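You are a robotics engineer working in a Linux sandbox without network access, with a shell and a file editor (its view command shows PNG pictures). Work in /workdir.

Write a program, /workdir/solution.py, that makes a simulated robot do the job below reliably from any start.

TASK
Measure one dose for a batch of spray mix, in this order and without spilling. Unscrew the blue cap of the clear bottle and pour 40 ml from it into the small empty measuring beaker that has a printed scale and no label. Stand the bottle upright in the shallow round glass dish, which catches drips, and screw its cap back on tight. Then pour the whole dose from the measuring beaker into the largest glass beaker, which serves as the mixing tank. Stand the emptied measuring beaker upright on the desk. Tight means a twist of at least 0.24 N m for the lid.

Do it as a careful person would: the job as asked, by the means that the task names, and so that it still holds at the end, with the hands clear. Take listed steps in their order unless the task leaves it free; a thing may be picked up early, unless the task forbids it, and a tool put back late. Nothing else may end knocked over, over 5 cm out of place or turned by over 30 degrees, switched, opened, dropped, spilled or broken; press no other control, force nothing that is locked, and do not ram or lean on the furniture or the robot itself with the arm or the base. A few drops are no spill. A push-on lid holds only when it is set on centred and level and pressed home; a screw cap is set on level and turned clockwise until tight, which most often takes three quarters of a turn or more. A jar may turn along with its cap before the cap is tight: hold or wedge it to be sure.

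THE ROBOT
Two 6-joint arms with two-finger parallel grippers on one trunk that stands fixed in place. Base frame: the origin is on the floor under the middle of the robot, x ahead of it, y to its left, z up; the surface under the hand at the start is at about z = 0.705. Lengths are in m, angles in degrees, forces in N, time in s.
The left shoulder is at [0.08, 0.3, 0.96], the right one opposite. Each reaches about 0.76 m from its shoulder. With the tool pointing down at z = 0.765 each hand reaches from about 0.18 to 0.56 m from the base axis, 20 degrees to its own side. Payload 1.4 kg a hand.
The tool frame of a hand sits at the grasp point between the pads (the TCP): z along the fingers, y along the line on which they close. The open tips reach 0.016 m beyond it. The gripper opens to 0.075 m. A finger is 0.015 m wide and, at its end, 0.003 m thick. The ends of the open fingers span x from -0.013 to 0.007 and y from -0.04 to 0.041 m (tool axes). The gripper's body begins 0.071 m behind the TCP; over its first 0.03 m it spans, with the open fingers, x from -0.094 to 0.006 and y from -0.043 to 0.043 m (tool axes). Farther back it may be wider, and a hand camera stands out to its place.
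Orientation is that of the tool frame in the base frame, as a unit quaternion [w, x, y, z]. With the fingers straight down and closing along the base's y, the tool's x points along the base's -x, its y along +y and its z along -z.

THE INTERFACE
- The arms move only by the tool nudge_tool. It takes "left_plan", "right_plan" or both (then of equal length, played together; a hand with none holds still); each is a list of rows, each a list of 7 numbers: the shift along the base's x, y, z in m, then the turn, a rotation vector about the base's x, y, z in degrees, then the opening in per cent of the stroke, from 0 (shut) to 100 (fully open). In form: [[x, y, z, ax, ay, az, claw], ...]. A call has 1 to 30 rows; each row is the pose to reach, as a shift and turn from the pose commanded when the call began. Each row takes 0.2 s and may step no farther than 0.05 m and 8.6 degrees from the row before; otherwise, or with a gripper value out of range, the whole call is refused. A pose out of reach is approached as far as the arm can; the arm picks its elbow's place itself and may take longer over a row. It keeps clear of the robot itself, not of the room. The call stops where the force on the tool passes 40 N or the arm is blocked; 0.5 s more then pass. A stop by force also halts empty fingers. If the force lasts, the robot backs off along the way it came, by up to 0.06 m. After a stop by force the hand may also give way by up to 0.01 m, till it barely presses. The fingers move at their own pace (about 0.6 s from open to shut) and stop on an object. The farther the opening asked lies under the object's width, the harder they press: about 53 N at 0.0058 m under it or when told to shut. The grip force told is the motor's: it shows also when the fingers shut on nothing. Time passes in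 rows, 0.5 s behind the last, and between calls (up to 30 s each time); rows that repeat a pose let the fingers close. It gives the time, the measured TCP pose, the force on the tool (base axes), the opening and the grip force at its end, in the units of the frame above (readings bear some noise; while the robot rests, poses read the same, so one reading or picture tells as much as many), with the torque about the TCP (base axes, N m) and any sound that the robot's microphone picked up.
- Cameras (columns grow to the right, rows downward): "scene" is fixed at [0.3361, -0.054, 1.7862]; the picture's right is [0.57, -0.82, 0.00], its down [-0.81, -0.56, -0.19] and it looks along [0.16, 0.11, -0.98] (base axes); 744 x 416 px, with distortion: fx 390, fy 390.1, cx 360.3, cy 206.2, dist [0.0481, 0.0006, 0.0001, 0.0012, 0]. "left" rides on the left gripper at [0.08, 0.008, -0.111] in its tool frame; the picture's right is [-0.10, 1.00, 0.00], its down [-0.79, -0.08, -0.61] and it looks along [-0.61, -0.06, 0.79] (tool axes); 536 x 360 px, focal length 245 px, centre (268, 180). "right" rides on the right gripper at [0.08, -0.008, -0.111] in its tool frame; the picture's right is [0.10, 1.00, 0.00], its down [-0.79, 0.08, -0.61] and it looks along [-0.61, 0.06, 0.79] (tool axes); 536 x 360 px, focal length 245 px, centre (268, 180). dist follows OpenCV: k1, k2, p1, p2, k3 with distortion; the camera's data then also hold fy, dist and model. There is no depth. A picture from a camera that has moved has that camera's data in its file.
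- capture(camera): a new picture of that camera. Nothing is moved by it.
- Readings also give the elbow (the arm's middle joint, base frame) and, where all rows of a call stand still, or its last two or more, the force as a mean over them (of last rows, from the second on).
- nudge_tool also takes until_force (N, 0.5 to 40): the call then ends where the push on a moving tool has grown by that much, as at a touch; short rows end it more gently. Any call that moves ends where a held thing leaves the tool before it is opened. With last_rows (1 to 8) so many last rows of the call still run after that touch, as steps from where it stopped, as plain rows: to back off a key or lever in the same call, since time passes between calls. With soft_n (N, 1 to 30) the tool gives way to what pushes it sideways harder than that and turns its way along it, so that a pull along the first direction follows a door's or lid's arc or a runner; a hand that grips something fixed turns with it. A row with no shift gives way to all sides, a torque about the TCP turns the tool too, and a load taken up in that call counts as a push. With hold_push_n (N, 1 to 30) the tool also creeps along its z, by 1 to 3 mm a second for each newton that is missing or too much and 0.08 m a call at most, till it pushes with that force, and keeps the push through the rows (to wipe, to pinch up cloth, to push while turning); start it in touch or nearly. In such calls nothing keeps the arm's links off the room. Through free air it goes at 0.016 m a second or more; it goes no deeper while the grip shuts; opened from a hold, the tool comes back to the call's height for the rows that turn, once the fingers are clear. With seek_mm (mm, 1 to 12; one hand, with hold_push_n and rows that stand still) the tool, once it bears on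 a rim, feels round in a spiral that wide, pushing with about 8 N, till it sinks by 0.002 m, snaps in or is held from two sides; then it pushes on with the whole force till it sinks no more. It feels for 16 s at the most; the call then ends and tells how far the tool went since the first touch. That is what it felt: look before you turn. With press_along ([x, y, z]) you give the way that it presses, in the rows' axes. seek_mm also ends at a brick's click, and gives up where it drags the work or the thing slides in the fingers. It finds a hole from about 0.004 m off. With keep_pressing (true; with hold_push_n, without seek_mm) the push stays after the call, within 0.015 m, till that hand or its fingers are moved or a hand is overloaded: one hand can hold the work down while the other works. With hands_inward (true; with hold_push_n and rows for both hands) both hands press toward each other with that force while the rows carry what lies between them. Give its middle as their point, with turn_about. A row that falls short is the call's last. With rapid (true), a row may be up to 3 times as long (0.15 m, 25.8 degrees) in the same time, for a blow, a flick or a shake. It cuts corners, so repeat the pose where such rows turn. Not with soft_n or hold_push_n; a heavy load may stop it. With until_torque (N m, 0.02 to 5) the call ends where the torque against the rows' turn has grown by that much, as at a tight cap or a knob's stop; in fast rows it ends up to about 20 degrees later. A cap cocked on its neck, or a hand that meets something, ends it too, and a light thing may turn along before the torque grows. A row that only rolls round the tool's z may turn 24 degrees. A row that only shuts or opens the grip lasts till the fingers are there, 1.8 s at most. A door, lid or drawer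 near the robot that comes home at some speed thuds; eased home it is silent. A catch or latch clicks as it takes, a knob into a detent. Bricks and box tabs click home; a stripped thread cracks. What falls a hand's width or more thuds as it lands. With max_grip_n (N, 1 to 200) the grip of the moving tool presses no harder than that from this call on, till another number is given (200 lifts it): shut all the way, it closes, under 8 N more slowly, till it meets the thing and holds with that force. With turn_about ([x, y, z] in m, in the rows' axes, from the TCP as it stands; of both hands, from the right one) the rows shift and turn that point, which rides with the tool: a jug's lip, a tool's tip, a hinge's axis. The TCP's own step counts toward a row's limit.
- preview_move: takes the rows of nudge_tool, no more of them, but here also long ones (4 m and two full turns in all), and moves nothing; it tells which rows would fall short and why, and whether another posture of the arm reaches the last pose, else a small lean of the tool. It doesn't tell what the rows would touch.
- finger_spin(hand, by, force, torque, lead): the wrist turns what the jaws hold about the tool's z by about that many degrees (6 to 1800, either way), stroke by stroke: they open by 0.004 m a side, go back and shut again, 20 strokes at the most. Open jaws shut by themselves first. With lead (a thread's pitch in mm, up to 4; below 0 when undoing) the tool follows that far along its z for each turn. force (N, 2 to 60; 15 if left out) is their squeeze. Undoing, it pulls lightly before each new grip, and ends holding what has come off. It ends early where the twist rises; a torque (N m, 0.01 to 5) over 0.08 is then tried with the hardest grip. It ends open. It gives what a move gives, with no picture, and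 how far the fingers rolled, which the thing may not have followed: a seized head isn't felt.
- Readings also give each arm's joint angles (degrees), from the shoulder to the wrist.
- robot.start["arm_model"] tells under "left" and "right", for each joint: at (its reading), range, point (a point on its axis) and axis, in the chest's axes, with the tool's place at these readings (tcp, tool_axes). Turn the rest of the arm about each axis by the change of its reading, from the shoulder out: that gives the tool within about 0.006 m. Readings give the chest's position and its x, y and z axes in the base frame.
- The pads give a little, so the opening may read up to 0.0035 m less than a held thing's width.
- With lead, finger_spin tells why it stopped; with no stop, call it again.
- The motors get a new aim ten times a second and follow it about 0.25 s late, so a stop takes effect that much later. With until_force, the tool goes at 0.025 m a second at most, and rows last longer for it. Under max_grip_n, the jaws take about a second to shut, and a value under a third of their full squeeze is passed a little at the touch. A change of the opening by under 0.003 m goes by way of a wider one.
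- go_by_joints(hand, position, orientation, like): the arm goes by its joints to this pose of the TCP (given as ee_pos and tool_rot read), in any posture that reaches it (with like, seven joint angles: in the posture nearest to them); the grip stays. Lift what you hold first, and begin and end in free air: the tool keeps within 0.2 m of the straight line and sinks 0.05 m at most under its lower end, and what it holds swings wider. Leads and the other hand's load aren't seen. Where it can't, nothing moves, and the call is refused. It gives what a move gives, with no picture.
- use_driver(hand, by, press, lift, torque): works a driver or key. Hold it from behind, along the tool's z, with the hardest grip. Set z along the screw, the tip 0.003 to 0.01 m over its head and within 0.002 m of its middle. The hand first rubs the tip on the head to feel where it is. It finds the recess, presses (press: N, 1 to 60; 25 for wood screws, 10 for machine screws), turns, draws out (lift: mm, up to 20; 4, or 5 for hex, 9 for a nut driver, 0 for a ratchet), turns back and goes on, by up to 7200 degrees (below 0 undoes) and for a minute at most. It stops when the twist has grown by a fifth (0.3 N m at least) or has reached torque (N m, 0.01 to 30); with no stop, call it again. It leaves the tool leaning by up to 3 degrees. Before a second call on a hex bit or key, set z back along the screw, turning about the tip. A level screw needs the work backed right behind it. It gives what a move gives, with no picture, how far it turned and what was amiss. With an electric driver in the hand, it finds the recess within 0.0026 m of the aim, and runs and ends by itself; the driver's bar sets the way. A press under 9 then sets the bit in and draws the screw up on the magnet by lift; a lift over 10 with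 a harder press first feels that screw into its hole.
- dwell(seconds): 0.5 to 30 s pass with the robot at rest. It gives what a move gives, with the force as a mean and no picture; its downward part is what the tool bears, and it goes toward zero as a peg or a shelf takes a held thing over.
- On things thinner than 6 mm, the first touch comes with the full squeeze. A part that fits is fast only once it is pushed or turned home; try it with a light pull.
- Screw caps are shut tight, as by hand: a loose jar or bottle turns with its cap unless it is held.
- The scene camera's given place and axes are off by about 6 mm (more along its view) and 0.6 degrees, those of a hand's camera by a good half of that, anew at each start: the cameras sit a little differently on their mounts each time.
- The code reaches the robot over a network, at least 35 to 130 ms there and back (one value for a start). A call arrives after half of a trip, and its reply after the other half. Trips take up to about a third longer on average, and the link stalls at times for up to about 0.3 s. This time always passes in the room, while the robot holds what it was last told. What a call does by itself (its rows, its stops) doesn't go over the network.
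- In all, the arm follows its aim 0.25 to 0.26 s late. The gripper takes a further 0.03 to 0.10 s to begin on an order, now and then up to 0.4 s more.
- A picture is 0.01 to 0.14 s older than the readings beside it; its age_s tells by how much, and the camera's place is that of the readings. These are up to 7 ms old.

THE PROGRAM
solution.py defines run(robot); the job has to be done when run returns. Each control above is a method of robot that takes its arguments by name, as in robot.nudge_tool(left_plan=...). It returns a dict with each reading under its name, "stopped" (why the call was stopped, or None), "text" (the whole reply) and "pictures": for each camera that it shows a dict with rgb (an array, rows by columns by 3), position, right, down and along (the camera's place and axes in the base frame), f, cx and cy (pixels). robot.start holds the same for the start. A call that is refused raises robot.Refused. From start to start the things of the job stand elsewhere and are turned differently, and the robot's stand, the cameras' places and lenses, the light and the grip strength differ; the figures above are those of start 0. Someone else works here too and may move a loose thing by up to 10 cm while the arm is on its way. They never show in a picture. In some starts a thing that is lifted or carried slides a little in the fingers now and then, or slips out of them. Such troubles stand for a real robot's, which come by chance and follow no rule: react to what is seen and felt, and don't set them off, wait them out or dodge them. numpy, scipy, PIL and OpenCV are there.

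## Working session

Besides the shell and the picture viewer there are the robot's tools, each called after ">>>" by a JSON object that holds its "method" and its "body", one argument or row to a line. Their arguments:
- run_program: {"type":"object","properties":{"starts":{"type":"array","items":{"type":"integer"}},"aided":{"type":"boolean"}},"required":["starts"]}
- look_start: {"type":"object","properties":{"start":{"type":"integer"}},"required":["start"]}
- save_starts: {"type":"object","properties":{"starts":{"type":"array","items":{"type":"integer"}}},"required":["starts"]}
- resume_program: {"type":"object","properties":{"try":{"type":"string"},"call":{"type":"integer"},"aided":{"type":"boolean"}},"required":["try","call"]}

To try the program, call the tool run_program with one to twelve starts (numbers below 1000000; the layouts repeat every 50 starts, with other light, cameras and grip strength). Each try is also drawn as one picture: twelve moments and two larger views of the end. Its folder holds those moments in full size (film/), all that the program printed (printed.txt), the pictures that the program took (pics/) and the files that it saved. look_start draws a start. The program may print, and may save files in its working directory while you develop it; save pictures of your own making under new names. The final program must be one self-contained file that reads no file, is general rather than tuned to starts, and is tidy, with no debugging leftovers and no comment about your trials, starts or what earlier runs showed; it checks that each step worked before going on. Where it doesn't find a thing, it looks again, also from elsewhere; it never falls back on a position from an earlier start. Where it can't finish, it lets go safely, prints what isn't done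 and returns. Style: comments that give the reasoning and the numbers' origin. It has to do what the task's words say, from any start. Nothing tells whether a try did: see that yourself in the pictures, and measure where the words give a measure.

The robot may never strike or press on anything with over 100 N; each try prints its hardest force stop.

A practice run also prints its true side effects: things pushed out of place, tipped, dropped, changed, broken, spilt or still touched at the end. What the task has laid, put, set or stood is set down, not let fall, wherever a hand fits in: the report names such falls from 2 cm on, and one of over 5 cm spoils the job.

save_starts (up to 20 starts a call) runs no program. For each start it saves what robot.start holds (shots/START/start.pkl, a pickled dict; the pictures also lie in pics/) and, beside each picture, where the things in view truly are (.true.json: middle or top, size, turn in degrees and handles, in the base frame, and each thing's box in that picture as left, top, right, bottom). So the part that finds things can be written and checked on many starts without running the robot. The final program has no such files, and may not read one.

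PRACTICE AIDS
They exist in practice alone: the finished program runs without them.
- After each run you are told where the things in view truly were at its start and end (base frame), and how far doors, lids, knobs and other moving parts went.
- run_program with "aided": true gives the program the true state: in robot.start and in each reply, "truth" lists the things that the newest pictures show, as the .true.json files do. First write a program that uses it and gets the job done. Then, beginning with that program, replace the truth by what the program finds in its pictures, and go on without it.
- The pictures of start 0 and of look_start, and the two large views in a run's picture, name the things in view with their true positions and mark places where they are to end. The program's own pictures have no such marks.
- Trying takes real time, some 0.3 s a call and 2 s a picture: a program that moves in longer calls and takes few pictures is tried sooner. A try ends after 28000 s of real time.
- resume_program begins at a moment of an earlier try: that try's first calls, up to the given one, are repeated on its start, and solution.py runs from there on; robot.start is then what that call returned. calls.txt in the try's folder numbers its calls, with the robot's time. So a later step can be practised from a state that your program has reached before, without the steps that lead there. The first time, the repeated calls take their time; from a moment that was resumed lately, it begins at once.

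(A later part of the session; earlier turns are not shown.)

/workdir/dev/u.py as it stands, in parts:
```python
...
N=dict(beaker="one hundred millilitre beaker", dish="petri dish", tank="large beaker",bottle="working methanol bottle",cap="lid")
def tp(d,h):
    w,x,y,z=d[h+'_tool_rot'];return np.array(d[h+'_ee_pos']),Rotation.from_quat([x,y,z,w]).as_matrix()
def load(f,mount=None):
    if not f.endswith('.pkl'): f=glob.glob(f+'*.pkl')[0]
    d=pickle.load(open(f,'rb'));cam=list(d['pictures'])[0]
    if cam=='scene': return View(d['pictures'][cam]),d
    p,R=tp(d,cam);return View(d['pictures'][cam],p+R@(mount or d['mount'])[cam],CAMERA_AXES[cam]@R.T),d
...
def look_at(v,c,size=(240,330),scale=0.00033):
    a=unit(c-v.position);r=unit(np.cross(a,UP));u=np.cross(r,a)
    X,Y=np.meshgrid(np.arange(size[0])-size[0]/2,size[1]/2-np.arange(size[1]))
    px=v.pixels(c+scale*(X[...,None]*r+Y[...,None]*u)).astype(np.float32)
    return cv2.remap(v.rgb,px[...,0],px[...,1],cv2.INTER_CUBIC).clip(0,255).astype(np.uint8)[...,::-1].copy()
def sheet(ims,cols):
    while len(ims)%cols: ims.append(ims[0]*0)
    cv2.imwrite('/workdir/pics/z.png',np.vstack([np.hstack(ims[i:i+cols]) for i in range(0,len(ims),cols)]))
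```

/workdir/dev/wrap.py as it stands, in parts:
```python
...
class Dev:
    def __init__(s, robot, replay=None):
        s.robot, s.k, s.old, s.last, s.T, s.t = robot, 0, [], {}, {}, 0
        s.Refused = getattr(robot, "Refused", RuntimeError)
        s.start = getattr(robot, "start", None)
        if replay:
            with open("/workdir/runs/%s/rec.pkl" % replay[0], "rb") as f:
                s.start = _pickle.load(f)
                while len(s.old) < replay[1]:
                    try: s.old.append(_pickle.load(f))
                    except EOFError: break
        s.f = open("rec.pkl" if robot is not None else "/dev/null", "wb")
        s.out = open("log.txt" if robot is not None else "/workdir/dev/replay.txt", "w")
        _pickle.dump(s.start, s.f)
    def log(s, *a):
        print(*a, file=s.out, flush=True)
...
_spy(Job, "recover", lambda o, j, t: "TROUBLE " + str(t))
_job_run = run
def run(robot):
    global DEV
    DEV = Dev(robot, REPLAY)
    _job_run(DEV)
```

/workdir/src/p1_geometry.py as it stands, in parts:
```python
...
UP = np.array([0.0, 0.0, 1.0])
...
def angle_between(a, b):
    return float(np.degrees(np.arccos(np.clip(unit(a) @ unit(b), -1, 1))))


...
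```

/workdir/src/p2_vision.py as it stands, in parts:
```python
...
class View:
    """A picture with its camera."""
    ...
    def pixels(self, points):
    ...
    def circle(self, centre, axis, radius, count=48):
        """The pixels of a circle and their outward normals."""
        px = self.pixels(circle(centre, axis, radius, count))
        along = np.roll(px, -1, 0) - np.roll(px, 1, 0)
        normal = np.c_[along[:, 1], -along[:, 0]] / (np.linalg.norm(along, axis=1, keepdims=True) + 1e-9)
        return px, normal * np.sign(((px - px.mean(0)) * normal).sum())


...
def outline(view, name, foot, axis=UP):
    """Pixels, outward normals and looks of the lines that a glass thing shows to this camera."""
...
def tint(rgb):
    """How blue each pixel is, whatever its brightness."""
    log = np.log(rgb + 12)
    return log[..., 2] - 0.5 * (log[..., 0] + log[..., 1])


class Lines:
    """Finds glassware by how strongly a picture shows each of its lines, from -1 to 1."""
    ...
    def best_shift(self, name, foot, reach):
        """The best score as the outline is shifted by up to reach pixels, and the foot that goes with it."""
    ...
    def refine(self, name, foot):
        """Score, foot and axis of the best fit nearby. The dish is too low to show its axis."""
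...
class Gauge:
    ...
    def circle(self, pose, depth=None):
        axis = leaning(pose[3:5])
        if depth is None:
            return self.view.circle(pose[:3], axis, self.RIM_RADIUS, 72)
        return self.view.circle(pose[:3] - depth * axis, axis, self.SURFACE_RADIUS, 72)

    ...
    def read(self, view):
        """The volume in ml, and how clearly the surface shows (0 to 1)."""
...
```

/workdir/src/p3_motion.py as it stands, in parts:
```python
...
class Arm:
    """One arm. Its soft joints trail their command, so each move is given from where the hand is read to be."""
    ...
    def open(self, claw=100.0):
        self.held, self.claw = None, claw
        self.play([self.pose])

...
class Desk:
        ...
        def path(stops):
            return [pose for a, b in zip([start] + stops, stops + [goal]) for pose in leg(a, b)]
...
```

```bash
cd /workdir; grep -n "take_beaker" runs/010_start7/log.txt | head -1; awk '/take_beaker/{f=1} f' runs/010_start7/log.txt | cut -c1-260 | head -50
```

```text
285:200 t230 empty_beaker>take_beaker>approach>travel L13 d(218,-384,-122) r(-2,-58,-67) c100 ->(406,23,812) F(-4,2,3) M(5,11,1) o74.7 
200 t230 empty_beaker>take_beaker>approach>travel L13 d(218,-384,-122) r(-2,-58,-67) c100 ->(406,23,812) F(-4,2,3) M(5,11,1) o74.7 
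201 t230 empty_beaker>take_beaker>approach PIC left
    find beaker near(447,-9,705) r0.03 -> 0.57 (448.7,-16.2,707.1) axis(-2,-2)
202 t231 empty_beaker>take_beaker>settle L5 d(31,-35,-29) r(2,-2,-1) c100 ->(436,-13,782) F(-2,3,2) M(0,11,-3) o74.7 
203 t231 empty_beaker>take_beaker PIC left
    find beaker near(446,-19,707) r0.01 -> 0.42 (446.3,-20.3,706.8) axis(0,0)
204 t233 empty_beaker>take_beaker>settle L4 d(13,-9,-30) r(-0,0,0) c100 ->(449,-23,754) F(-4,3,4) M(0,9,3) o74.7 
205 t235 empty_beaker>take_beaker>shut_on L1 d(0,0,0) r(0,0,0) c0 ->(450,-24,755) F(-2,2,2) M(-5,6,4) o54.1 max_grip_n=30
206 t236 empty_beaker>lift>settle L4 d(0,0,35) r(0,0,0) c0 ->(448,-21,778) F(2,-2,-5) M(-6,-6,0) o54.1  |b(446,-18,763) t2 y-90
207 t237 empty_beaker>lift>settle L1 d(3,-3,13) r(-1,-1,0) c0 ->(449,-23,788) F(4,-3,-4) M(4,4,-6) o54.1  |b(448,-20,773) t1 y-90
208 t242 empty_beaker>approach>travel L20 d(6,411,115) r(-0,-0,-22) c0 ->(456,384,912) F(-1,-1,-2) M(4,-2,5) o54.1  |b(455,385,902) t3 y-111
209 t243 empty_beaker>approach>settle L1 d(-2,4,-8) r(1,0,-0) c0 ->(457,387,908) F(0,-0,1) M(-9,6,3) o54.1  |b(456,388,899) t2 y-111
210 t243 empty_beaker>approach PIC left
    find tank near(507,297,705) r0.03 -> 0.24 (506.8,289.9,732.2) axis(0,1)
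    find tank near(507,297,705) r0.13 -> 0.24 (506.8,289.9,732.2) axis(0,1)
211 t246 empty_beaker>approach>look_again>travel L9 d(-182,13,-5) r(0,1,62) c0 ->(276,400,901) F(2,0,0) M(6,-10,-4) o54.1  |b(277,398,891) t1 y-50
212 t246 empty_beaker>approach>look_again>scene PIC scene
213 t249 empty_beaker>approach>travel L9 d(179,-12,2) r(0,-0,-62) c0 ->(450,392,901) F(-5,-3,-1) M(5,4,-1) o54.1  |b(449,396,891) t1 y-109
214 t249 empty_beaker>approach PIC left
    find tank near(507,297,705) r0.03 -> 0.28 (507.2,284.4,734.2) axis(-1,0)
    find tank near(507,297,705) r0.13 -> 0.28 (507.2,284.4,734.2) axis(-1,0)
215 t252 empty_beaker>approach>look_again>travel L9 d(-175,8,2) r(-0,-1,61) c0 ->(279,396,905) F(3,-1,-2) M(11,-8,0) o54.1  |b(280,395,895) t2 y-51
216 t252 empty_beaker>approach>look_again>scene PIC scene
217 t255 empty_beaker>approach>travel L9 d(175,-8,-2) r(0,1,-61) c0 ->(451,392,901) F(-5,-4,-1) M(7,0,0) o54.1  |b(449,396,891) t1 y-109
218 t255 empty_beaker>approach PIC left
    find tank near(507,297,705) r0.03 -> 0.27 (507.4,286.8,726.3) axis(-1,-0)
    find tank near(507,297,705) r0.13 -> 0.27 (507.4,286.8,726.3) axis(-1,-0)
219 t258 empty_beaker>approach>look_again>travel L9 d(-175,8,2) r(-0,-1,61) c0 ->(280,396,906) F(1,2,-3) M(10,-11,-8) o54.1  |b(281,395,895) t2 y-50
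220 t258 empty_beaker>approach>look_again>scene PIC scene
221 t261 empty_beaker>approach>travel L9 d(175,-9,-3) r(0,1,-61) c0 ->(450,391,901) F(-3,-2,-1) M(5,2,2) o54.1  |b(449,395,891) t1 y-109
222 t261 empty_beaker>approach PIC left
    find tank near(507,297,705) r0.03 -> 0.27 (506.7,286.6,727.5) axis(-1,1)
    find tank near(507,297,705) r0.13 -> 0.27 (506.7,286.6,727.5) axis(-1,1)
223 t264 empty_beaker>approach>look_again>travel L9 d(-175,9,2) r(-0,-1,61) c0 ->(280,396,905) F(4,2,-1) M(8,-15,-9) o54.1  |b(280,394,894) t2 y-51
224 t264 empty_beaker>approach>look_again>scene PIC scene
    recover TROUBLE the left hand's camera does not find the tank
225 t267 empty_beaker>approach>travel L9 d(175,-8,-1) r(0,1,-61) c0 ->(450,393,902) F(-3,-2,-2) M(6,5,0) o54.1  |b(449,397,892) t1 y-109
226 t267 empty_beaker>approach PIC left
    find tank near(507,297,705) r0.03 -> 0.27 (506.4,285.7,727.3) axis(0,2)
    find tank near(507,297,705) r0.13 -> 0.27 (506.4,285.7,727.3) axis(0,2)
227 t270 empty_beaker>approach>look_again>travel L9 d(-175,7,2) r(-0,-1,61) c0 ->(280,396,906) F(3,1,1) M(9,-4,-1) o53.6  |b(279,394,895) t4 y-46
228 t270 empty_beaker>approach>look_again>scene PIC scene
229 t273 empty_beaker>approach>travel L9 d(175,-8,-3) r(0,1,-61) c0 ->(450,392,901) F(-4,-5,-2) M(9,4,2) o53.6  |b(447,398,891) t2 y-104
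230 t273 empty_beaker>approach PIC left
    find tank near(507,297,705) r0.03 -> 0.26 (506.4,284.2,704.2) axis(1,1)
    find tank near(507,297,705) r0.13 -> 0.26 (506.4,284.2,704.2) axis(1,1)
231 t276 empty_beaker>approach>look_again>travel L9 d(-174,8,2) r(-0,-1,61) c0 ->(280,395,906) F(2,1,0) M(7,-7,-8) o53.6  |b(279,394,894) t4 y-45
232 t276 empty_beaker>approach>look_again>scene PIC scene
233 t279 empty_beaker>approach>travel L9 d(175,-7,-2) r(0,1,-61) c0 ->(450,392,901) F(-6,-4,-2) M(-1,-1,4) o53.6  |b(447,398,890) t2 y-104
234 t279 empty_beaker>approach PIC left
```

View /workdir/runs/010_start7/film.png

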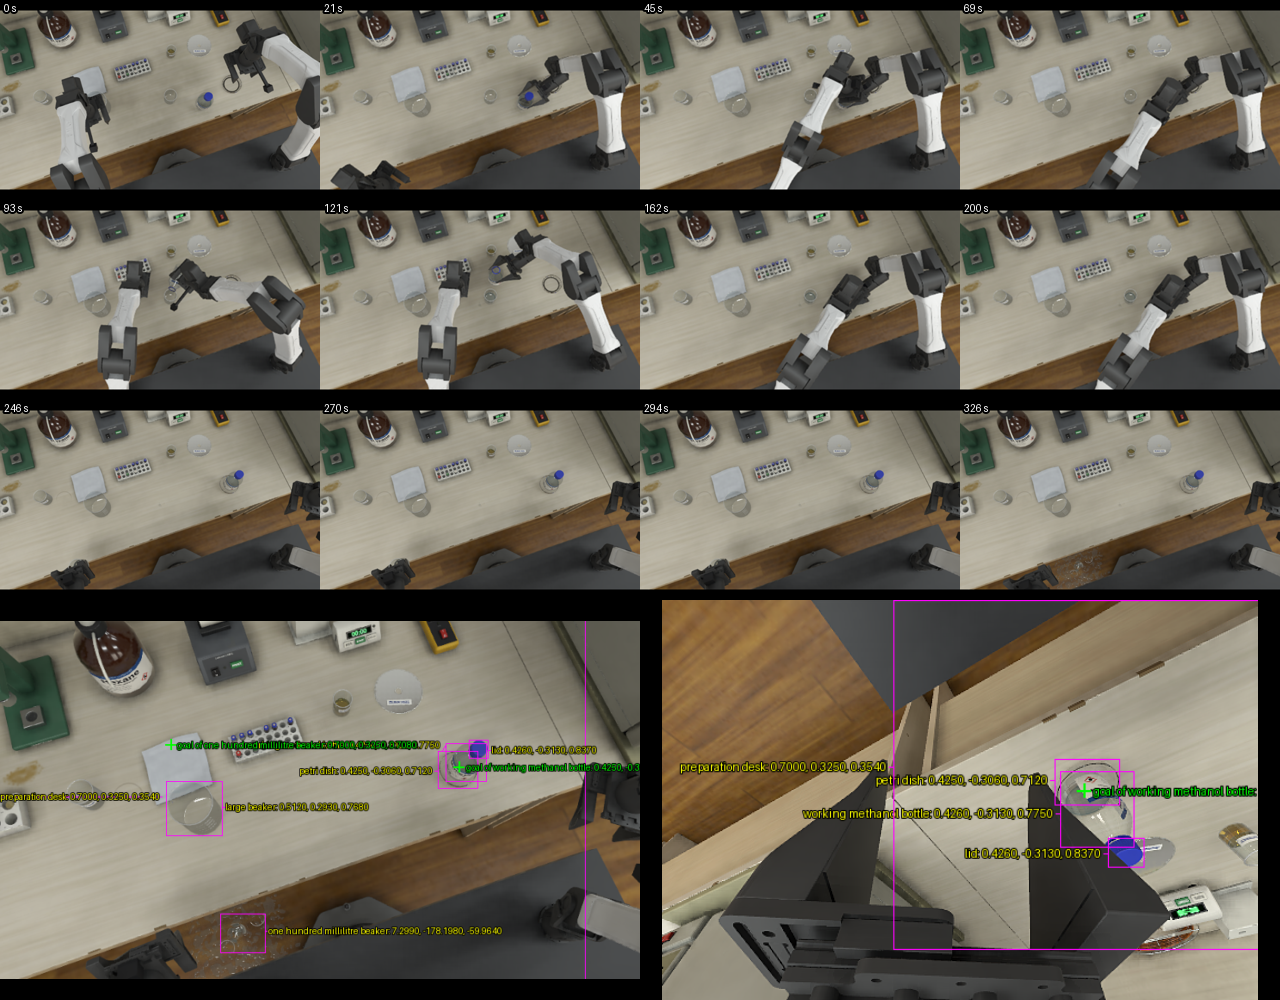

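```bash
cd /workdir; for s in 12 7; do echo == $s; awk '/pour_dose/{f=1} /stand_in_dish/{f=0} f' runs/010_start$s/log.txt | grep -v PIC | sed -e 's/pour_dose>//; s/ F([^)]*) M([^)]*)//; s/ c0 / /; s/|L([^)]*) t[0-9]* y-*[0-9]*//' | cut -c1-150 | awk '/fit_ring/{printf " ring%s",$4;next} /read/{printf " READ %s %s",$2,$3;next} {printf "\n%s",$0}' | cut -c1-190; echo; done
```

```text
== 12

65 t75 approach>travel L9 d(204,165,-111) r(17,13,9) ->(586,78,810) o32.4  
    find beaker near(510,-25,705) r0.03 -> 0.24 (521.6,-40.9,710.1) axis(-7,4)
    find beaker near(510,-25,705) r0.13 -> 0.30 (620.2,30.0,697.2) axis(0,-1)
67 t79 approach>look_again>travel L14 d(-396,322,120) r(3,28,79) ->(195,404,928) o32.4  
69 t83 approach>travel L14 d(393,-324,-124) r(-2,-27,-79) ->(584,80,806) o32.4  
    find beaker near(508,-24,705) r0.03 -> 0.41 (508.8,-30.7,730.5) axis(-3,-3)
71 t84 lift>settle R4 d(0,0,35) r(0,0,0) ->(398,-96,781) o63.7  |B(406,-103,786) t1 y99 
72 t85 lift>settle R2 d(4,2,19) r(1,-0,-0) ->(400,-96,797) o63.7  |B(407,-103,801) t1 y99
73 t89 travel R16 d(164,7,12) r(-0,0,-14) ->(567,-87,815) o63.7  |B(567,-92,818) t2 y86 ring(566.7,-90.4,868.3)
75 t91 tip_to R7 d(1,-6,-1) r(-25,-23,0) ->(561,-99,801) o63.7  |B(560,-106,801) t32 y83
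76 t93 tip_to R6 d(2,11,0) r(-20,-20,0) ->(559,-87,802) o63.7  |B(556,-94,797) t60 y72 ring(522.7,-62.9,842.5)
78 t94 tip_to R1 d(4,-6,0) r(0,-1,-2) ->(561,-90,800) o63.7  ring(523.7,-63.8,841.1)
80 t96 tip_to R4 d(-2,1,-4) r(-9,-8,-1) ->(560,-92,796) o63.7  |B(556,-98,790) t72 y61 ring(521.0,-69.7,824.7)
82 t96 tip_to R1 d(-2,11,3) r(-2,-2,-1) ->(558,-81,798) o63.7  |B(554,-87,791) t75 y58 ring(519.1,-59.2,823.0)
    find beaker near(509,-31,730) r0.01 -> 0.58 (502.5,-30.4,724.4) axis(-3,4)
84 t98 meter>tip_to R4 d(-0,1,3) r(-1,-1,-1) ->(558,-80,801) o63.7  |B(554,-87,794) t76 y57 ring(519.3,-58.4,823.9) READ [0. 0.06]
86 t100 meter>tip_to R4 d(-0,1,3) r(-1,-1,-0) ->(558,-80,803) o63.7  |B(554,-86,796) t78 y55 ring(518.7,-57.6,824.3) READ [0. 0.07]
88 t101 meter>tip_to R4 d(0,0,3) r(-1,-1,0) ->(558,-80,806) o63.7  |B(555,-86,798) t79 y54 ring(519.0,-57.8,825.7) READ [0. 0.1]
90 t103 meter>tip_to R4 d(-0,0,2) r(-1,-1,-0) ->(558,-80,808) o63.7  |B(554,-86,801) t81 y52 ring(519.3,-58.5,826.0) READ [0. 0.11]
92 t104 meter>tip_to R4 d(-1,1,2) r(-1,-1,0) ->(556,-79,809) o63.7  ring(517.6,-56.8,825.6) READ [0. 0.11]
94 t106 meter>tip_to R4 d(1,-0,3) r(-1,-1,-0) ->(558,-79,812) o63.7  |B(555,-85,803) t84 y49 ring(519.5,-57.3,825.7) READ [0. 0.1]
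96 t107 meter>tip_to R4 d(-1,1,3) r(-1,-1,0) ->(557,-78,815) o63.7  |B(554,-84,807) t85 y48 ring(518.3,-56.7,828.1) READ [0. 0.09]
98 t109 meter>tip_to R4 d(-1,-0,2) r(-1,-1,-0) ->(555,-78,816) o63.7  |B(552,-84,808) t87 y46 ring(516.4,-56.4,827.2) READ [0. 0.12]
100 t110 meter>tip_to R4 d(1,0,2) r(-1,-1,-0) ->(556,-78,818) o63.7  |B(553,-84,810) t88 y45 ring(516.4,-56.5,828.2) READ [0. 0.15]
102 t112 meter>tip_to R4 d(1,0,2) r(-1,-1,-0) ->(557,-77,821) o63.7  |B(554,-83,812) t90 y43 ring(518.4,-56.1,828.9) READ [0. 0.17]
104 t113 meter>tip_to R4 d(-1,0,2) r(-1,-1,0) ->(557,-77,823) o63.6  |B(554,-83,814) t91 y42 ring(517.8,-57.8,828.8) READ [0. 0.2]
106 t115 meter>tip_to R4 d(-1,2,2) r(-1,-1,-0) ->(557,-74,826) o63.6  |B(554,-80,817) t93 y40 ring(518.2,-55.4,830.1) READ [21.05 0.22]
108 t116 meter>tip_to R4 d(-2,-0,-1) r(-0,0,-0) ->(556,-74,827) o63.6  ring(518.0,-54.1,830.8) READ [31.48 0.25]
110 t118 meter>tip_to R4 d(-1,-1,-1) r(-0,0,-0) ->(556,-74,828) o63.6  ring(517.0,-55.9,831.3) READ [31.02 0.23]
112 t120 meter>tip_to R4 d(-0,1,-1) r(-1,-0,0) ->(555,-74,828) o63.6   ring(516.8,-55.7,831.2) READ [50.56 0.21]
114 t123 meter>tip_to R12 d(0,-0,-11) r(6,5,-0) ->(553,-74,825) o63.6  |B(549,-77,817) t87 y46 ring(513.1,-48.7,835.8) READ [31.17 0.23]
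116 t124 meter>tip_to R1 d(4,-7,-1) r(-4,-4,0) ->(561,-79,829) o63.6  |B(558,-83,821) t92 y41
117 t125 meter>tip_to R4 d(-4,-2,-3) r(-3,-1,-0) ->(557,-84,824) o63.6  |B(554,-89,815) t94 y39 ring(518.5,-64.4,828.3) READ [0. 0.2]
119 t127 meter>tip_to R4 d(-2,9,3) r(-1,-1,-0) ->(554,-72,827) o63.6  |B(552,-78,818) t96 y37 ring(515.5,-53.6,828.8) READ [49.38 0.24]
121 t130 meter>tip_to R12 d(1,-3,-8) r(6,5,-1) ->(553,-75,820) o63.6  |B(549,-78,813) t89 y44 ring(514.3,-54.1,829.2) READ [39.44 0.24]
123 t134 tip_to R16 d(10,-8,-1) r(66,58,1) ->(570,-82,818) o63.6  |B(571,-87,821) t5 y83

== 7

61 t72 approach>travel L8 d(133,238,-92) r(15,14,30) ->(500,103,814) o32.3  
62 t72 approach>settle L1 d(0,1,-9) r(1,1,0) ->(498,104,804) o32.3  
    find beaker near(449,-16,705) r0.03 -> 0.62 (446.5,-8.9,704.8) axis(-1,-2)
64 t74 lift>settle R4 d(0,0,35) r(0,0,0) ->(378,-157,786) o65.2  |B(380,-161,785) t2 y-108
65 t75 lift>settle R2 d(3,2,21) r(2,1,-1) ->(378,-157,802) o65.2  |B(379,-160,800) t1 y-108
66 t78 travel R10 d(129,92,9) r(-0,-1,-3) ->(504,-67,806) o65.2  |B(505,-71,803) t3 y-112 ring(505.7,-67.6,856.1)
68 t80 tip_to R7 d(4,1,11) r(-21,-26,2) ->(509,-66,818) o65.2  |B(510,-71,816) t32 y-113
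69 t82 tip_to R6 d(-7,5,-14) r(-18,-20,-1) ->(496,-63,802) o65.2  |B(496,-69,801) t59 y-120 ring(459.5,-34.9,822.8)
71 t83 tip_to R1 d(10,-1,2) r(0,-1,-2) ->(502,-64,804) o65.2  |B(501,-68,804) t59 y-121 ring(464.5,-34.7,824.7)
73 t84 tip_to R4 d(-1,5,-10) r(-8,-9,-1) ->(503,-59,792) o65.2  |B(503,-64,792) t71 y-126 ring(462.9,-26.3,804.0)
75 t85 tip_to R1 d(-2,0,1) r(-1,-2,-0) ->(501,-59,793) o65.2  |B(500,-64,792) t73 y-126 ring(459.9,-25.7,802.8)
    find beaker near(447,-9,705) r0.01 -> 0.59 (446.0,-9.2,705.0) axis(-1,-1)
77 t87 meter>tip_to R4 d(0,-0,1) r(-1,-1,-1) ->(501,-59,793) o65.2  |B(501,-64,792) t75 y-127 ring(460.1,-25.2,801.8) READ [0. 0.03]
79 t89 meter>tip_to R4 d(0,-0,2) r(-1,-1,-0) ->(501,-60,795) o65.2  |B(500,-65,795) t76 y-128 ring(459.1,-25.8,803.1) READ [0. 0.03]
81 t90 meter>tip_to R4 d(1,0,1) r(-1,-1,-0) ->(502,-59,796) o65.2  |B(501,-64,795) t78 y-129 ring(459.7,-24.6,802.4) READ [0. 0.03]
83 t92 meter>tip_to R4 d(0,-0,2) r(-1,-1,-0) ->(502,-59,798) o65.2  |B(501,-64,797) t79 y-129 ring(460.3,-24.6,803.0) READ [0. 0.03]
85 t93 meter>tip_to R4 d(-1,-0,2) r(-1,-1,0) ->(502,-59,800) o65.2  |B(501,-65,799) t81 y-130 ring(459.4,-25.0,803.8) READ [0. 0.05]
87 t95 meter>tip_to R4 d(0,0,2) r(-1,-1,-0) ->(502,-59,801) o65.2  |B(501,-65,801) t83 y-130 ring(459.7,-25.4,803.3) READ [0. 0.06]
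89 t96 meter>tip_to R4 d(-1,1,2) r(-1,-1,-0) ->(501,-58,803) o65.2  |B(500,-63,803) t84 y-131 ring(458.9,-24.1,804.1) READ [0. 0.06]
91 t98 meter>tip_to R4 d(0,-0,2) r(-1,-1,-0) ->(502,-58,806) o65.2  |B(500,-63,805) t85 y-132 ring(459.3,-23.7,805.6) READ [0. 0.08]
93 t99 meter>tip_to R4 d(-1,-0,2) r(-1,-1,0) ->(501,-58,807) o65.2  |B(500,-63,807) t87 y-132 ring(458.5,-23.8,806.4) READ [0. 0.07]
95 t101 meter>tip_to R4 d(-0,-0,1) r(-1,-1,-0) ->(501,-58,809) o65.2  ring(458.1,-23.4,806.0) READ [0. 0.14]
97 t102 meter>tip_to R4 d(-0,-0,2) r(-1,-1,-0) ->(501,-59,810) o65.2  |B(499,-64,809) t90 y-133 ring(457.8,-23.6,806.1) READ [0. 0.16]
99 t104 meter>tip_to R4 d(-0,0,2) r(-1,-1,-0) ->(501,-58,812) o65.2  |B(500,-63,812) t92 y-134 ring(458.6,-23.3,807.1) READ [28.96 0.21]
101 t106 meter>tip_to R4 d(-1,-0,-0) r(0,0,-0) ->(501,-58,814) o65.2  ring(458.5,-22.7,808.4) READ [35.86 0.23]
103 t107 meter>tip_to R4 d(-1,-1,-2) r(0,0,0) ->(500,-58,813) o65.2  ring(457.6,-22.8,807.5) READ [37.42 0.25]
105 t109 meter>tip_to R4 d(0,-0,-1) r(-0,0,0) ->(501,-58,813) o65.2  ring(457.9,-22.8,807.9) READ [38.38 0.26]
107 t110 meter>tip_to R4 d(-0,-0,-1) r(-0,0,0) ->(500,-59,812) o65.2  ring(457.4,-23.1,807.4) READ [0. 0.19]
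109 t112 meter>tip_to R4 d(0,0,0) r(-0,-0,-0) ->(500,-59,812) o65.2  ring(457.6,-23.5,807.4) READ [0. 0.2]
111 t114 meter>tip_to R4 d(0,1,1) r(-1,-1,-0) ->(501,-58,814) o65.2  |B(500,-63,814) t93 y-135 ring(458.6,-22.6,808.1) READ [51.71 0.21]
113 t117 meter>tip_to R12 d(-0,-1,-10) r(5,6,0) ->(501,-58,811) o65.2  |B(499,-61,812) t86 y-132  ring(457.3,-22.1,811.5) READ [45.92 0.46]
115 t121 tip_to R16 d(11,-11,0) r(60,62,1) ->(521,-65,816) o65.2  |B(521,-67,814) t4 y-114
```

```bash
cd /workdir; ls runs/010_start7 runs/010_start7/pics | head -20; python - <<'E'
s=open('/workdir/dev/wrap.py').read()
s=s.replace('_job_run = run','''def _keep(o, arm):
    _pickle.dump((DEV.k, o.position, o.axes, arm.pose, arm.held and (arm.held.name, arm.held.foot, arm.held.axis)), DEV.views); DEV.views.flush()
_look = Arm.look
def look(self):
    o = _look(self); _keep(o, self); return o
Arm.look = look
_job_run = run''').replace('''        _pickle.dump(s.start, s.f)
''','''        s.views = open("views.pkl" if robot is not None else "/workdir/runs/%s/views.pkl" % replay[0], "wb")
        _pickle.dump(s.start, s.f)
''')
open('/workdir/dev/wrap.py','w').write(s)
E
cat > dev/rp.py <<'E'
import sys
src=''.join(open('/workdir/src/%s.py'%f).read() for f in ('p1_geometry','p2_vision','p3_motion','p4_job'))
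REPLAY=(sys.argv[1],int(sys.argv[2]) if len(sys.argv)>2 else 10**6)
exec(compile(src+open('/workdir/dev/wrap.py').read(),'sol','exec'))
run(None)
E
cd dev; for s in 0 7 12; do python rp.py 010_start$s | tail -1; done
cat >> u.py <<'E'
class Run:
    def __init__(s,name):
        f=open('/workdir/runs/%s/rec.pkl'%name,'rb');s.start=pickle.load(f);s.calls=[None];s.V={};s.name=name
        try:
            while True: s.calls.append(pickle.load(f))
        except (EOFError,pickle.UnpicklingError): pass
        try:
            f=open('/workdir/runs/%s/views.pkl'%name,'rb')
            while True: k,*r=pickle.load(f);s.V[k]=r
        except (EOFError,FileNotFoundError): pass
        s.log={int(l.split()[0]):l for l in open('/workdir/runs/%s/log.txt'%name) if l[0].isdigit()}
    def pics(s,*words): return [k for k,l in s.log.items() if 'PIC' in l and all(w in l for w in words)]
    def view(s,k):
        pic=list(s.calls[k][2]['pictures'].values())[0]
        return View(pic,*s.V[k][:2]) if k in s.V else View(pic)
    def true(s,k,name):
        for j in range(k,0,-1):
            for t in s.calls[j][2].get('truth') or []:
                if t['name']==N[name]: return np.array(t['centre'])
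    def raw(s,k,scale=1.0):
        im=s.view(k).rgb.astype(np.uint8)[...,::-1]
        im=cv2.resize(im[::-1,::-1] if k in s.V else im,None,fx=scale,fy=scale,interpolation=cv2.INTER_AREA)
        return tag(im,k)
def tag(im,t):
    im=im.copy();cv2.putText(im,str(t),(3,12),0,0.45,(0,255,255),1);return im
E
cat > v1.py <<'E'
from u import *
ims=[]
for n,ks in (('010_start7',(76,98,100,104,108,114)),('010_start12',(83,101,107,115,118,122))):
    r=Run(n)
    for k in ks: ims.append(tag(look_at(r.view(k),r.true(k,'beaker')+[0,0,.015],(210,330),.00042),k))
sheet(ims,6)
E
python v1.py
```

```text
runs/010_start7:
calls.txt
film
film.png
log.txt
pics
printed.txt
rec.pkl
solution.py

runs/010_start7/pics:
000_left.json
000_left.png
000_right.json
000_right.png
000_scene.json
000_scene.png
002_left.json
002_left.png
003_right.json
Not done: pour the dose into the tank; stand the measuring beaker on the desk
Not done: pour the dose into the tank; stand the measuring beaker on the desk
Not done: pour the dose into the tank; stand the measuring beaker on the desk
```

View /workdir/pics/z.png

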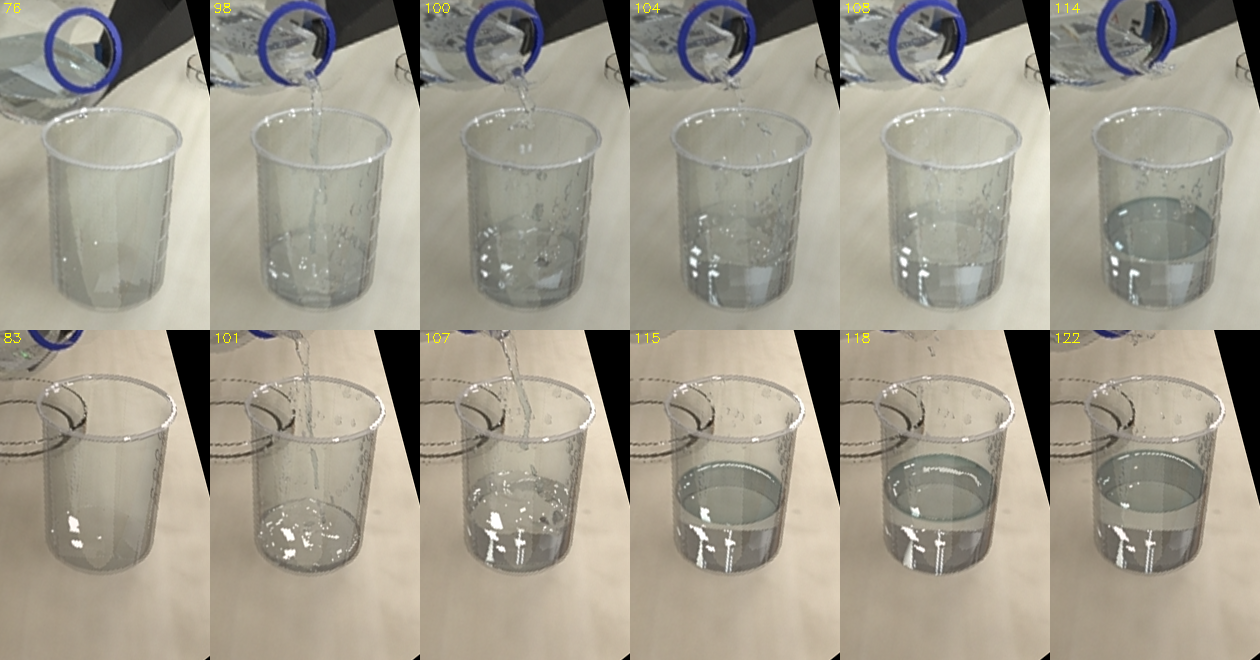

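```bash
cd /workdir/dev; cat >> u.py <<'E'
def crop(v,c,half=70,z=3,img=None,pts=()):
    u,w=np.round(v.pixels(c)).astype(int)
    im=np.pad(v.rgb if img is None else img,((200,200),(200,200),(0,0)))[w+200-half:w+200+half,u+200-half:u+200+half]
    im=cv2.resize(im.clip(0,255).astype(np.uint8)[...,::-1],None,fx=z,fy=z,interpolation=cv2.INTER_CUBIC)
    for p,col in pts:
        for x,y in p: cv2.circle(im,(int((x-u+half+.5)*z),int((y-w+half+.5)*z)),1,col,-1)
    return im[::-1,::-1].copy()
def grey(a,k): return np.dstack([128+k*(a-np.median(a))]*3)
E
cat > v2.py <<'E'
from u import *
ims=[]
r=Run('010_start12')
for k,foot in ((66,(521.6,-40.9,710.1)),(70,(508.8,-30.7,730.5)),(83,(502.5,-30.4,724.4))):
    v=r.view(k);foot=np.array(foot)/1000;c=foot+.04*UP
    sc,f,ax=Lines(v).refine('beaker',foot);print(sc,f*1000,v.position*1000,np.linalg.norm(c-v.position),v.pixels(c))
    ims+=[crop(v,c,pts=[(outline(v,'beaker',f,ax)[0],(0,0,255))])]
for k in (66,70,83):
    v=r.view(k);ims+=[crop(v,c,img=grey(cv2.GaussianBlur(tint(v.rgb),(0,0),.7),1000))]
sheet(ims,3)
print([t for t in r.start['truth'] if 'hundred' in t['name']])
E
python v2.py
```

```text
0.24302049333166625 [521.6 -38.5 710.6] [507.8 169.6 874.8] 0.2450281296027132 [115.8 142.9]
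0.4136595707459503 [508.8 -30.8 730.4] [504.1 168.4 874. ] 0.22444606674558681 [ 90.8 160.2]
0.4644069805513654 [502.5 -28.  724.7] [504.5 167.7 875.7] 0.2272229261161923 [ 83.4 147. ]
[{'name': 'one hundred millilitre beaker', 'centre': [0.5, -0.02, 0.741], 'size': [0.056, 0.053, 0.072], 'yaw': -90.0, 'tilt': 0, 'foot_top_z': [0.705, 0.777]}]
```

View /workdir/pics/z.png

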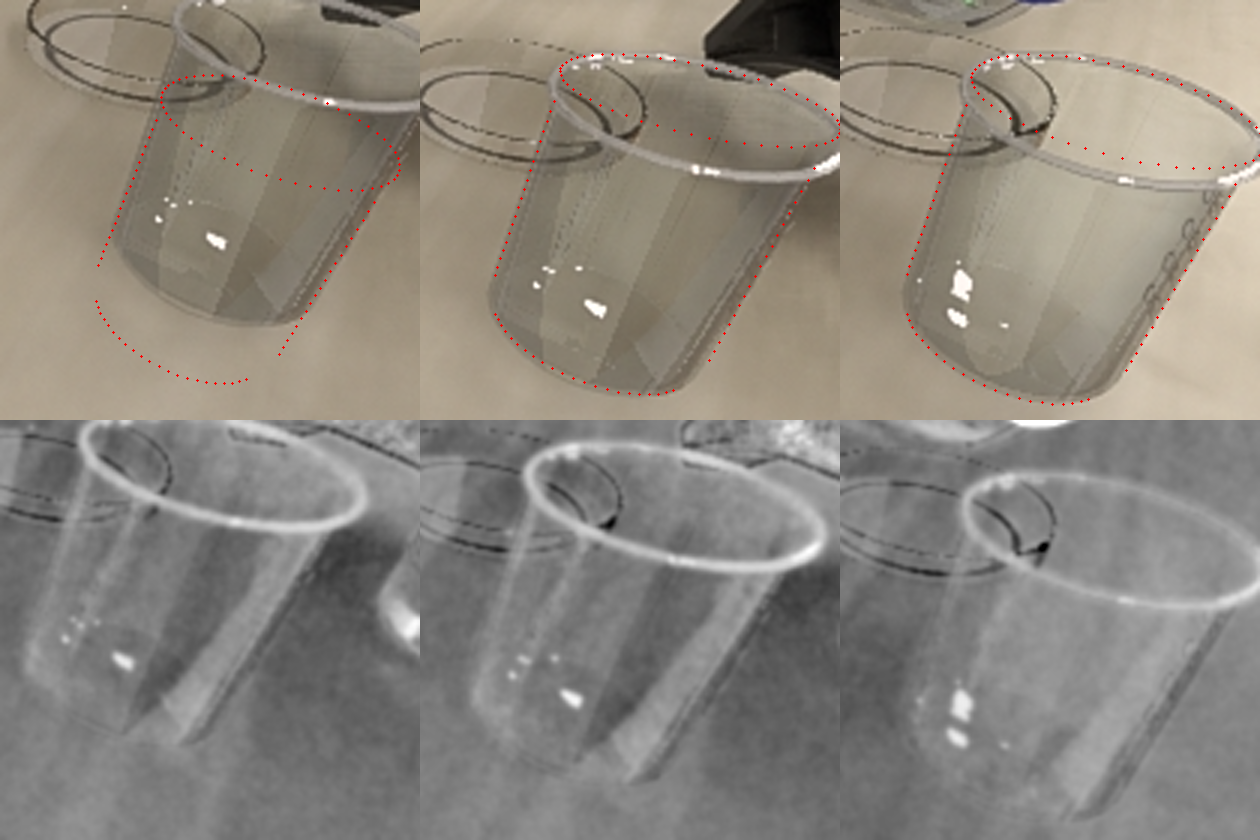

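```bash
cd /workdir/dev; cat > v3.py <<'E'
from u import *
r=Run('010_start12')
for k in (66,70,83):
    v=r.view(k);L=Lines(v);t=r.true(k,'beaker')-.036*UP
    res=[]
    for dz in (-.03,-.015,0,.015,.03,.045):
        for dy in (-.02,0,.02,.04):
            s,f=L.best_shift('beaker',t+[0,dy,dz],40);res.append((s,f,dz,dy))
    res.sort(key=lambda x:-x[0])
    for s,f,dz,dy in res[:3]:
        sc,f2,ax=L.refine('beaker',f);print(k,'%.2f %.2f'%(s,sc),(f-t)*1000,(f2-t)*1000,ax[:2]*57,'range',np.linalg.norm(f2-v.position)*1000,np.linalg.norm(t-v.position)*1000, 'ang',angle_between(f2-v.position,t-v.position))
E
python v3.py; grep -h "survey {\|bottle_axis" ../runs/010_*/log.txt; sed -n '/^65 /p' ../runs/010_start12/log.txt | cut -c1-200; python - <<'E'
import sys;sys.path.insert(0,'/workdir/dev')
from u import *
r=Run('010_start12');print(r.calls[65][2]['left_joint angles'])
E
```

```text
66 0.31 0.56 [11.4 -6.9 32.2] [ 18.4 -12.9  32.9] [-5.5  5. ] range 244.6865972235231 254.62046425564205 ang 8.860320425572297
66 0.27 0.30 [ 14.3 -29.8  23.9] [ 17.2 -13.3  29.4] [-2.4 -5.7] range 246.89708679135242 254.62046425564205 ang 8.173307959949902
66 0.26 0.40 [ 14.2 -24.6  27.3] [ 17.  -13.5  32.2] [-2.9 -1.1] range 245.45589328801944 254.62046425564205 ang 8.664063275213676
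70 0.36 0.58 [ 4.9 -4.4 25.7] [  9.2 -12.3  25.3] [-3.7  4.6] range 246.89863731408798 253.12621649307877 ang 6.628907540735179
70 0.32 0.41 [  5.5 -10.4  23.1] [  8.9 -10.5  25.5] [-3.1 -2.7] range 245.3069941065676 253.12621649307877 ang 6.421515144964521
70 0.29 0.41 [  6.2 -22.1  20.4] [  8.8 -10.6  25.5] [-3.1 -2.7] range 245.4456808995235 253.12621649307877 ang 6.4282964200691035
83 0.41 0.58 [ 0.4 -8.2 17.2] [  2.6 -10.4  19.4] [-2.6  4.3] range 249.27138425172546 253.73982591400036 ang 4.948730547859758
83 0.37 0.45 [  0.7 -15.5  17.9] [ 2.1 -8.2 19.5] [-1.9 -2.1] range 247.4548628113184 253.73982591400036 ang 4.647845717356706
83 0.29 0.59 [ 0.1 -2.4 20.6] [  2.6 -10.4  19.4] [-2.6  4.3] range 249.28798833396291 253.73982591400036 ang 4.955780686476367
    survey {'bottle': '(431,-111)', 'dish': '(536,-165)', 'tank': '(352,160)', 'beaker': '(449,-20)'} front 0.300 back 0.611 cams (80.0,7.1,-110.6) (80.5,-10.2,-116.7)
    bottle_axis (-3,2)
    survey {'bottle': '(422,-354)', 'dish': '(565,-136)', 'tank': '(529,261)', 'beaker': '(510,-25)'} front 0.325 back 0.660 cams (80.0,8.0,-111.0) (82.9,-8.3,-109.5)
    bottle_axis (1,2)
    survey {'bottle': '(376,-151)', 'dish': '(420,-316)', 'tank': '(507,297)', 'beaker': '(449,-16)'} front 0.295 back 0.599 cams (82.0,7.8,-110.7) (76.8,-7.6,-105.9)
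    bottle_axis (-1,0)
65 t75 pour_dose>approach>travel L9 d(204,165,-111) r(17,13,9) c0 ->(586,78,810) F(-15,6,-1) M(-8,-5,1) o32.4  |L(571,90,782) t24 y50
[21.4, 65.6, 0.0, 43.4, 47.2, 79.6, -21.8]
```

```bash
cd /workdir/dev; cat > v4.py <<'E'
from u import *
import sys
for n,ks in (('010_start12',list(range(60,76))+[83,100,120]),('010_start7',list(range(58,66))+[76,100])):
    r=Run(n)
    for k in ks:
        name,kw,d=r.calls[k]
        if name=='capture':
            p=list(d['pictures'].values())[0];print(k,'pic age',p.get('age_s'),np.array(p['position'])*1000,r.true(k,'cap')*1000);continue
        p,R=tp(d,'left');print(k,'%.1f'%d['time'],p*1000,'lid in tool',(r.true(k,'cap')-p)@R*1000,'base',(r.true(k,'cap')-p)*1000,d['left_joint angles'],d['left_ft_force'])
E
python v4.py
```

```text
60 pic age 0.04 [333.3   0.8 878.5] [ 411. -103.  837.]
61 70.3 [ 401.5 -109.5  870.5] lid in tool [19.4 11.4 10.9] base [  5.5  11.5 -21.5] [49.0, 34.2, 0.0, 94.1, 7.6, 85.3, -3.7] [-0.2, 0.5, -4.0]
62 pic age 0.045 [330.9   5.1 894. ] [407. -98. 849.]
63 71.2 [ 405.4 -113.2  888. ] lid in tool [19.7 11.3 11.1] base [  5.6  11.2 -22. ] [49.0, 33.2, 0.0, 92.1, 9.5, 85.3, -3.7] [2.1, -2.5, -2.5]
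64 72.1 [384.2 -85.8 915.4] lid in tool [19.   9.8 11. ] base [  4.8   9.8 -21.4] [48.7, 23.6, 0.0, 100.6, 9.9, 85.2, -3.8] [2.8, -4.0, -0.5]
65 74.6 [586.5  78.  809.9] lid in tool [29.7 -2.5 16.6] base [-15.5  12.  -27.9] [21.4, 65.6, 0.0, 43.4, 47.2, 79.6, -21.8] [-15.1, 6.0, -0.6]
66 pic age 0.05 [507.6 169.9 874. ] [571.  90. 782.]
67 79.0 [194.6 404.3 928.1] lid in tool [ 8.8 -6.4  4.2] base [ -3.6 -10.3  -4.1] [-37.3, -11.3, 0.0, 126.6, 64.9, 89.8, -2.4] [4.6, 1.5, 1.1]
68 pic age 0.027 [ 183.5   97.7 1789.6] [191. 394. 924.]
69 82.6 [584.2  80.1 806.4] lid in tool [21.   1.3 11.7] base [ -9.2  10.9 -19.4] [21.7, 65.8, 0.0, 43.5, 47.6, 81.2, -20.7] [-15.3, 6.0, -1.7]
70 pic age 0.055 [504.1 168.  874.6] [576.  91. 788.]
71 84.5 [583.9  80.  807.1] lid in tool [13.1  4.3  8.5] base [ -2.9   9.  -13.1] [21.7, 65.9, 0.0, 43.1, 48.0, 81.2, -20.7] [-11.1, 4.1, -0.3]
72 85.4 [583.9  80.  807.1] lid in tool [13.1  4.3  8.5] base [ -2.9   9.  -13.1] [21.7, 65.9, 0.0, 43.1, 48.0, 81.2, -20.7] [-10.2, 3.9, -0.9]
73 89.3 [584.3  79.5 808. ] lid in tool [13.6  4.4  8.1] base [ -3.3   9.5 -13. ] [21.8, 65.9, 0.0, 43.0, 48.0, 81.2, -20.7] [-8.5, 3.4, -1.4]
74 pic age 0.029 [ 561.8 -126.6  946.4] [581.  89. 795.]
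75 91.4 [584.4  79.4 808.1] lid in tool [13.8  4.4  8.1] base [ -3.4   9.6 -13.1] [21.8, 65.9, 0.0, 42.9, 48.0, 81.2, -20.7] [-8.5, 2.7, -1.2]
83 pic age 0.054 [504.6 167.5 875.6] [581.  88. 795.]
100 110.3 [585.6  78.7 808.5] lid in tool [13.9  4.   8.5] base [ -3.6   9.3 -13.5] [21.8, 66.0, 0.0, 42.7, 48.0, 81.1, -20.7] [-7.6, 2.7, 0.0]
120 pic age 0.052 [505.2 166.7 875.6] [582.  87. 795.]
58 pic age 0.03 [326.  -40.9 878.4] [ 381. -156.  850.]
59 68.3 [ 386.9 -165.9  872.5] lid in tool [ 8.5  0.4 -0.8] base [-2.9  5.9 -5.5] [53.6, 41.0, 0.0, 82.9, 11.0, 84.3, -4.5] [0.3, 0.8, -1.9]
60 69.3 [ 367.2 -134.1  897.6] lid in tool [ 8.3 -2.5 -0.4] base [-5.2  4.1 -5.6] [53.3, 31.1, 0.0, 93.3, 10.4, 84.2, -4.6] [5.2, -7.5, -0.2]
61 71.6 [499.6 102.8 814.5] lid in tool [ 4.8 -0.4 -1.8] base [-4.6  2.2 -0.5] [23.7, 39.8, 0.0, 90.7, 23.2, 87.2, -5.8] [-5.9, 2.8, 1.6]
62 72.3 [498.2 104.4 804.1] lid in tool [ 4.1 -0.7 -1.8] base [-4.2  1.6 -0.1] [23.7, 41.6, 0.0, 89.7, 23.9, 87.4, -5.6] [-6.7, 3.1, 0.2]
63 pic age 0.029 [399.  170.4 871.4] [494. 106. 804.]
64 74.2 [498.3 104.3 804.3] lid in tool [ 4.3 -0.7 -1.7] base [-4.3  1.7 -0.3] [23.7, 41.6, 0.0, 89.7, 23.9, 87.4, -5.6] [-3.9, 1.6, 0.2]
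65 75.2 [498.4 104.3 804.3] lid in tool [ 4.4 -0.7 -1.7] base [-4.4  1.7 -0.3] [23.7, 41.6, 0.0, 89.7, 23.9, 87.4, -5.6] [-4.4, 2.5, -0.2]
76 pic age 0.052 [399.7 170.1 871.4] [494. 106. 804.]
100 pic age 0.027 [400.  170.2 871.5] [495. 106. 804.]
```

```bash
cd /workdir/dev; cat > v5.py <<'E'
from u import *
ims=[]
for n in ('010_start7','010_start12'):
    r=Run(n);k=r.pics('empty_beaker>approach PIC')[0];v=r.view(k)
    im=v.rgb.astype(np.uint8)[...,::-1].copy()
    for x,y in outline(v,'tank',r.true(k,'tank')-.0625*UP)[0]: cv2.circle(im,(int(x),int(y)),1,(0,0,255),-1)
    ims.append(im)
r=Run('010_start0');k=r.pics('reach_for_cap')[0];print(r.pics('reach_for_cap'));ims.append(r.raw(k))
r=Run('010_start18');ims.append(r.raw(4)[20:380,200:736])
sheet(ims,2)
E
python v5.py; grep -n -B6 -A3 "TROUBLE" ../runs/010_start0/log.txt | head -24 | cut -c1-220; awk '/take_beaker/{f=1} f' ../runs/010_start0/log.txt | cut -c1-200 | head
```

```text
[30, 32, 39, 42]
40-31 t34 uncap>reach_for_cap>settle L4 d(-6,-52,-26) r(-0,-0,-0) c100 ->(437,-128,842) F(-12,9,-0) M(-6,-7,2) o75.1 
41-32 t34 uncap>reach_for_cap PIC left
42-    fit_cap near(436.0,-127.3,838.8) -> None
43-33 t35 recover>open L1 d(0,0,0) r(0,0,0) c100 ->(437,-128,843) F(-7,5,-0) M(-8,-5,-3) o75.1  |L(437,-114,834) t1 y167
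44-34 t36 recover>settle L6 d(0,0,62) r(0,0,0) c100 ->(432,-123,876) F(-0,1,-1) M(-3,0,-3) o75.1  TXT:left hand out of reach, approached as far as the arm can: row 5 (row 5: the arm can't take that pose from this posture
45-35 t37 recover>settle L2 d(5,-5,29) r(-1,-1,0) c100 ->(433,-124,879) F(1,-1,-1) M(-2,-1,-3) o75.1  TXT:left hand out of reach, approached as far as the arm can: row 1 (row 1: the arm can't take that pose from this pos
46:    recover TROUBLE the left hand's camera does not find the cap
47-    plan_station (426,-108) 108 -113
48-36 t39 uncap>reach_for_cap>travel L2 d(10,49,-12) r(-0,-1,0) c100 ->(440,-76,866) F(11,-6,0) M(13,4,4) o75.1 
49-37 t40 uncap>reach_for_cap>settle L1 d(3,0,2) r(-1,-1,-0) c100 ->(445,-77,870) F(10,-7,1) M(16,1,3) o75.1 
--
330-    find beaker near(443,-24,711) r0.01 -> 0.47 (443.0,-27.3,712.8) axis(-1,-0)
331-232 t291 empty_beaker>take_beaker>settle L4 d(-4,-16,-30) r(0,0,0) c100 ->(444,-31,771) F(-2,2,2) M(-5,0,-2) o75.1 
332-233 t292 empty_beaker>take_beaker>settle L1 d(-2,1,-12) r(1,1,0) c100 ->(442,-30,758) F(-1,1,1) M(-6,6,-3) o75.1 
333-234 t293 empty_beaker>take_beaker>shut_on L1 d(0,0,0) r(0,0,0) c0 ->(444,-31,757) F(2,0,1) M(14,2,1) o54.5 max_grip_n=30 |b(452,-20,741) t0 y-89
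334-235 t295 empty_beaker>lift>settle L4 d(0,0,35) r(0,0,0) c0 ->(439,-28,777) F(6,1,-5) M(-15,2,-3) o54.5  |b(446,-18,760) t1 y-89
335-236 t296 empty_beaker>lift>settle L2 d(5,-2,15) r(-1,-1,0) c0 ->(442,-29,789) F(-1,1,-3) M(-6,-5,-3) o54.5  |b(450,-19,772) t1 y-89
336:    recover TROUBLE the left hand has no clear way
337:    recover TROUBLE the left hand has no clear way
338:    recover TROUBLE the left hand has no clear way
339-237 t298 give_up>put_down>lower_to_touch>settle L4 d(0,0,-30) r(0,0,0) c0 ->(444,-30,773) F(-6,2,2) M(-8,3,-3) o54.5  |b(452,-20,756) t1 y-89
340-238 t299 give_up>put_down>lower_to_touch>settle L2 d(-2,2,-13) r(0,1,-0) c0 ->(443,-30,760) F(-5,1,2) M(-2,9,2) o54.5  |b(451,-20,744) t1 y-89
341-239 t300 give_up>put_down>lower_to_touch L1 d(-1,1,-6) r(0,0,0) c0 ->(443,-30,757) F(-5,2,3) M(12,4,5) o54.5  |b(451,-20,741) t1 y-89
227 t286 empty_beaker>take_beaker>approach>travel L14 d(282,-383,-117) r(-44,35,33) c100 ->(473,22,820) F(-10,1,3) M(9,-14,-6) o75.1 
228 t286 empty_beaker>take_beaker>approach PIC left
    find beaker near(458,-25,711) r0.03 -> 0.55 (448.2,-23.2,709.6) axis(-3,-0)
229 t288 empty_beaker>take_beaker>settle L5 d(-27,-34,-33) r(0,-3,-0) c100 ->(444,-12,778) F(5,0,-3) M(2,1,-2) o75.1 
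230 t289 empty_beaker>take_beaker>settle L1 d(2,-1,10) r(0,-2,-0) c100 ->(446,-14,789) F(5,0,-2) M(-7,2,0) o75.1 
231 t289 empty_beaker>take_beaker PIC left
    find beaker near(443,-24,711) r0.01 -> 0.47 (443.0,-27.3,712.8) axis(-1,-0)
232 t291 empty_beaker>take_beaker>settle L4 d(-4,-16,-30) r(0,0,0) c100 ->(444,-31,771) F(-2,2,2) M(-5,0,-2) o75.1 
233 t292 empty_beaker>take_beaker>settle L1 d(-2,1,-12) r(1,1,0) c100 ->(442,-30,758) F(-1,1,1) M(-6,6,-3) o75.1 
234 t293 empty_beaker>take_beaker>shut_on L1 d(0,0,0) r(0,0,0) c0 ->(444,-31,757) F(2,0,1) M(14,2,1) o54.5 max_grip_n=30 |b(452,-20,741) t0 y-89
```

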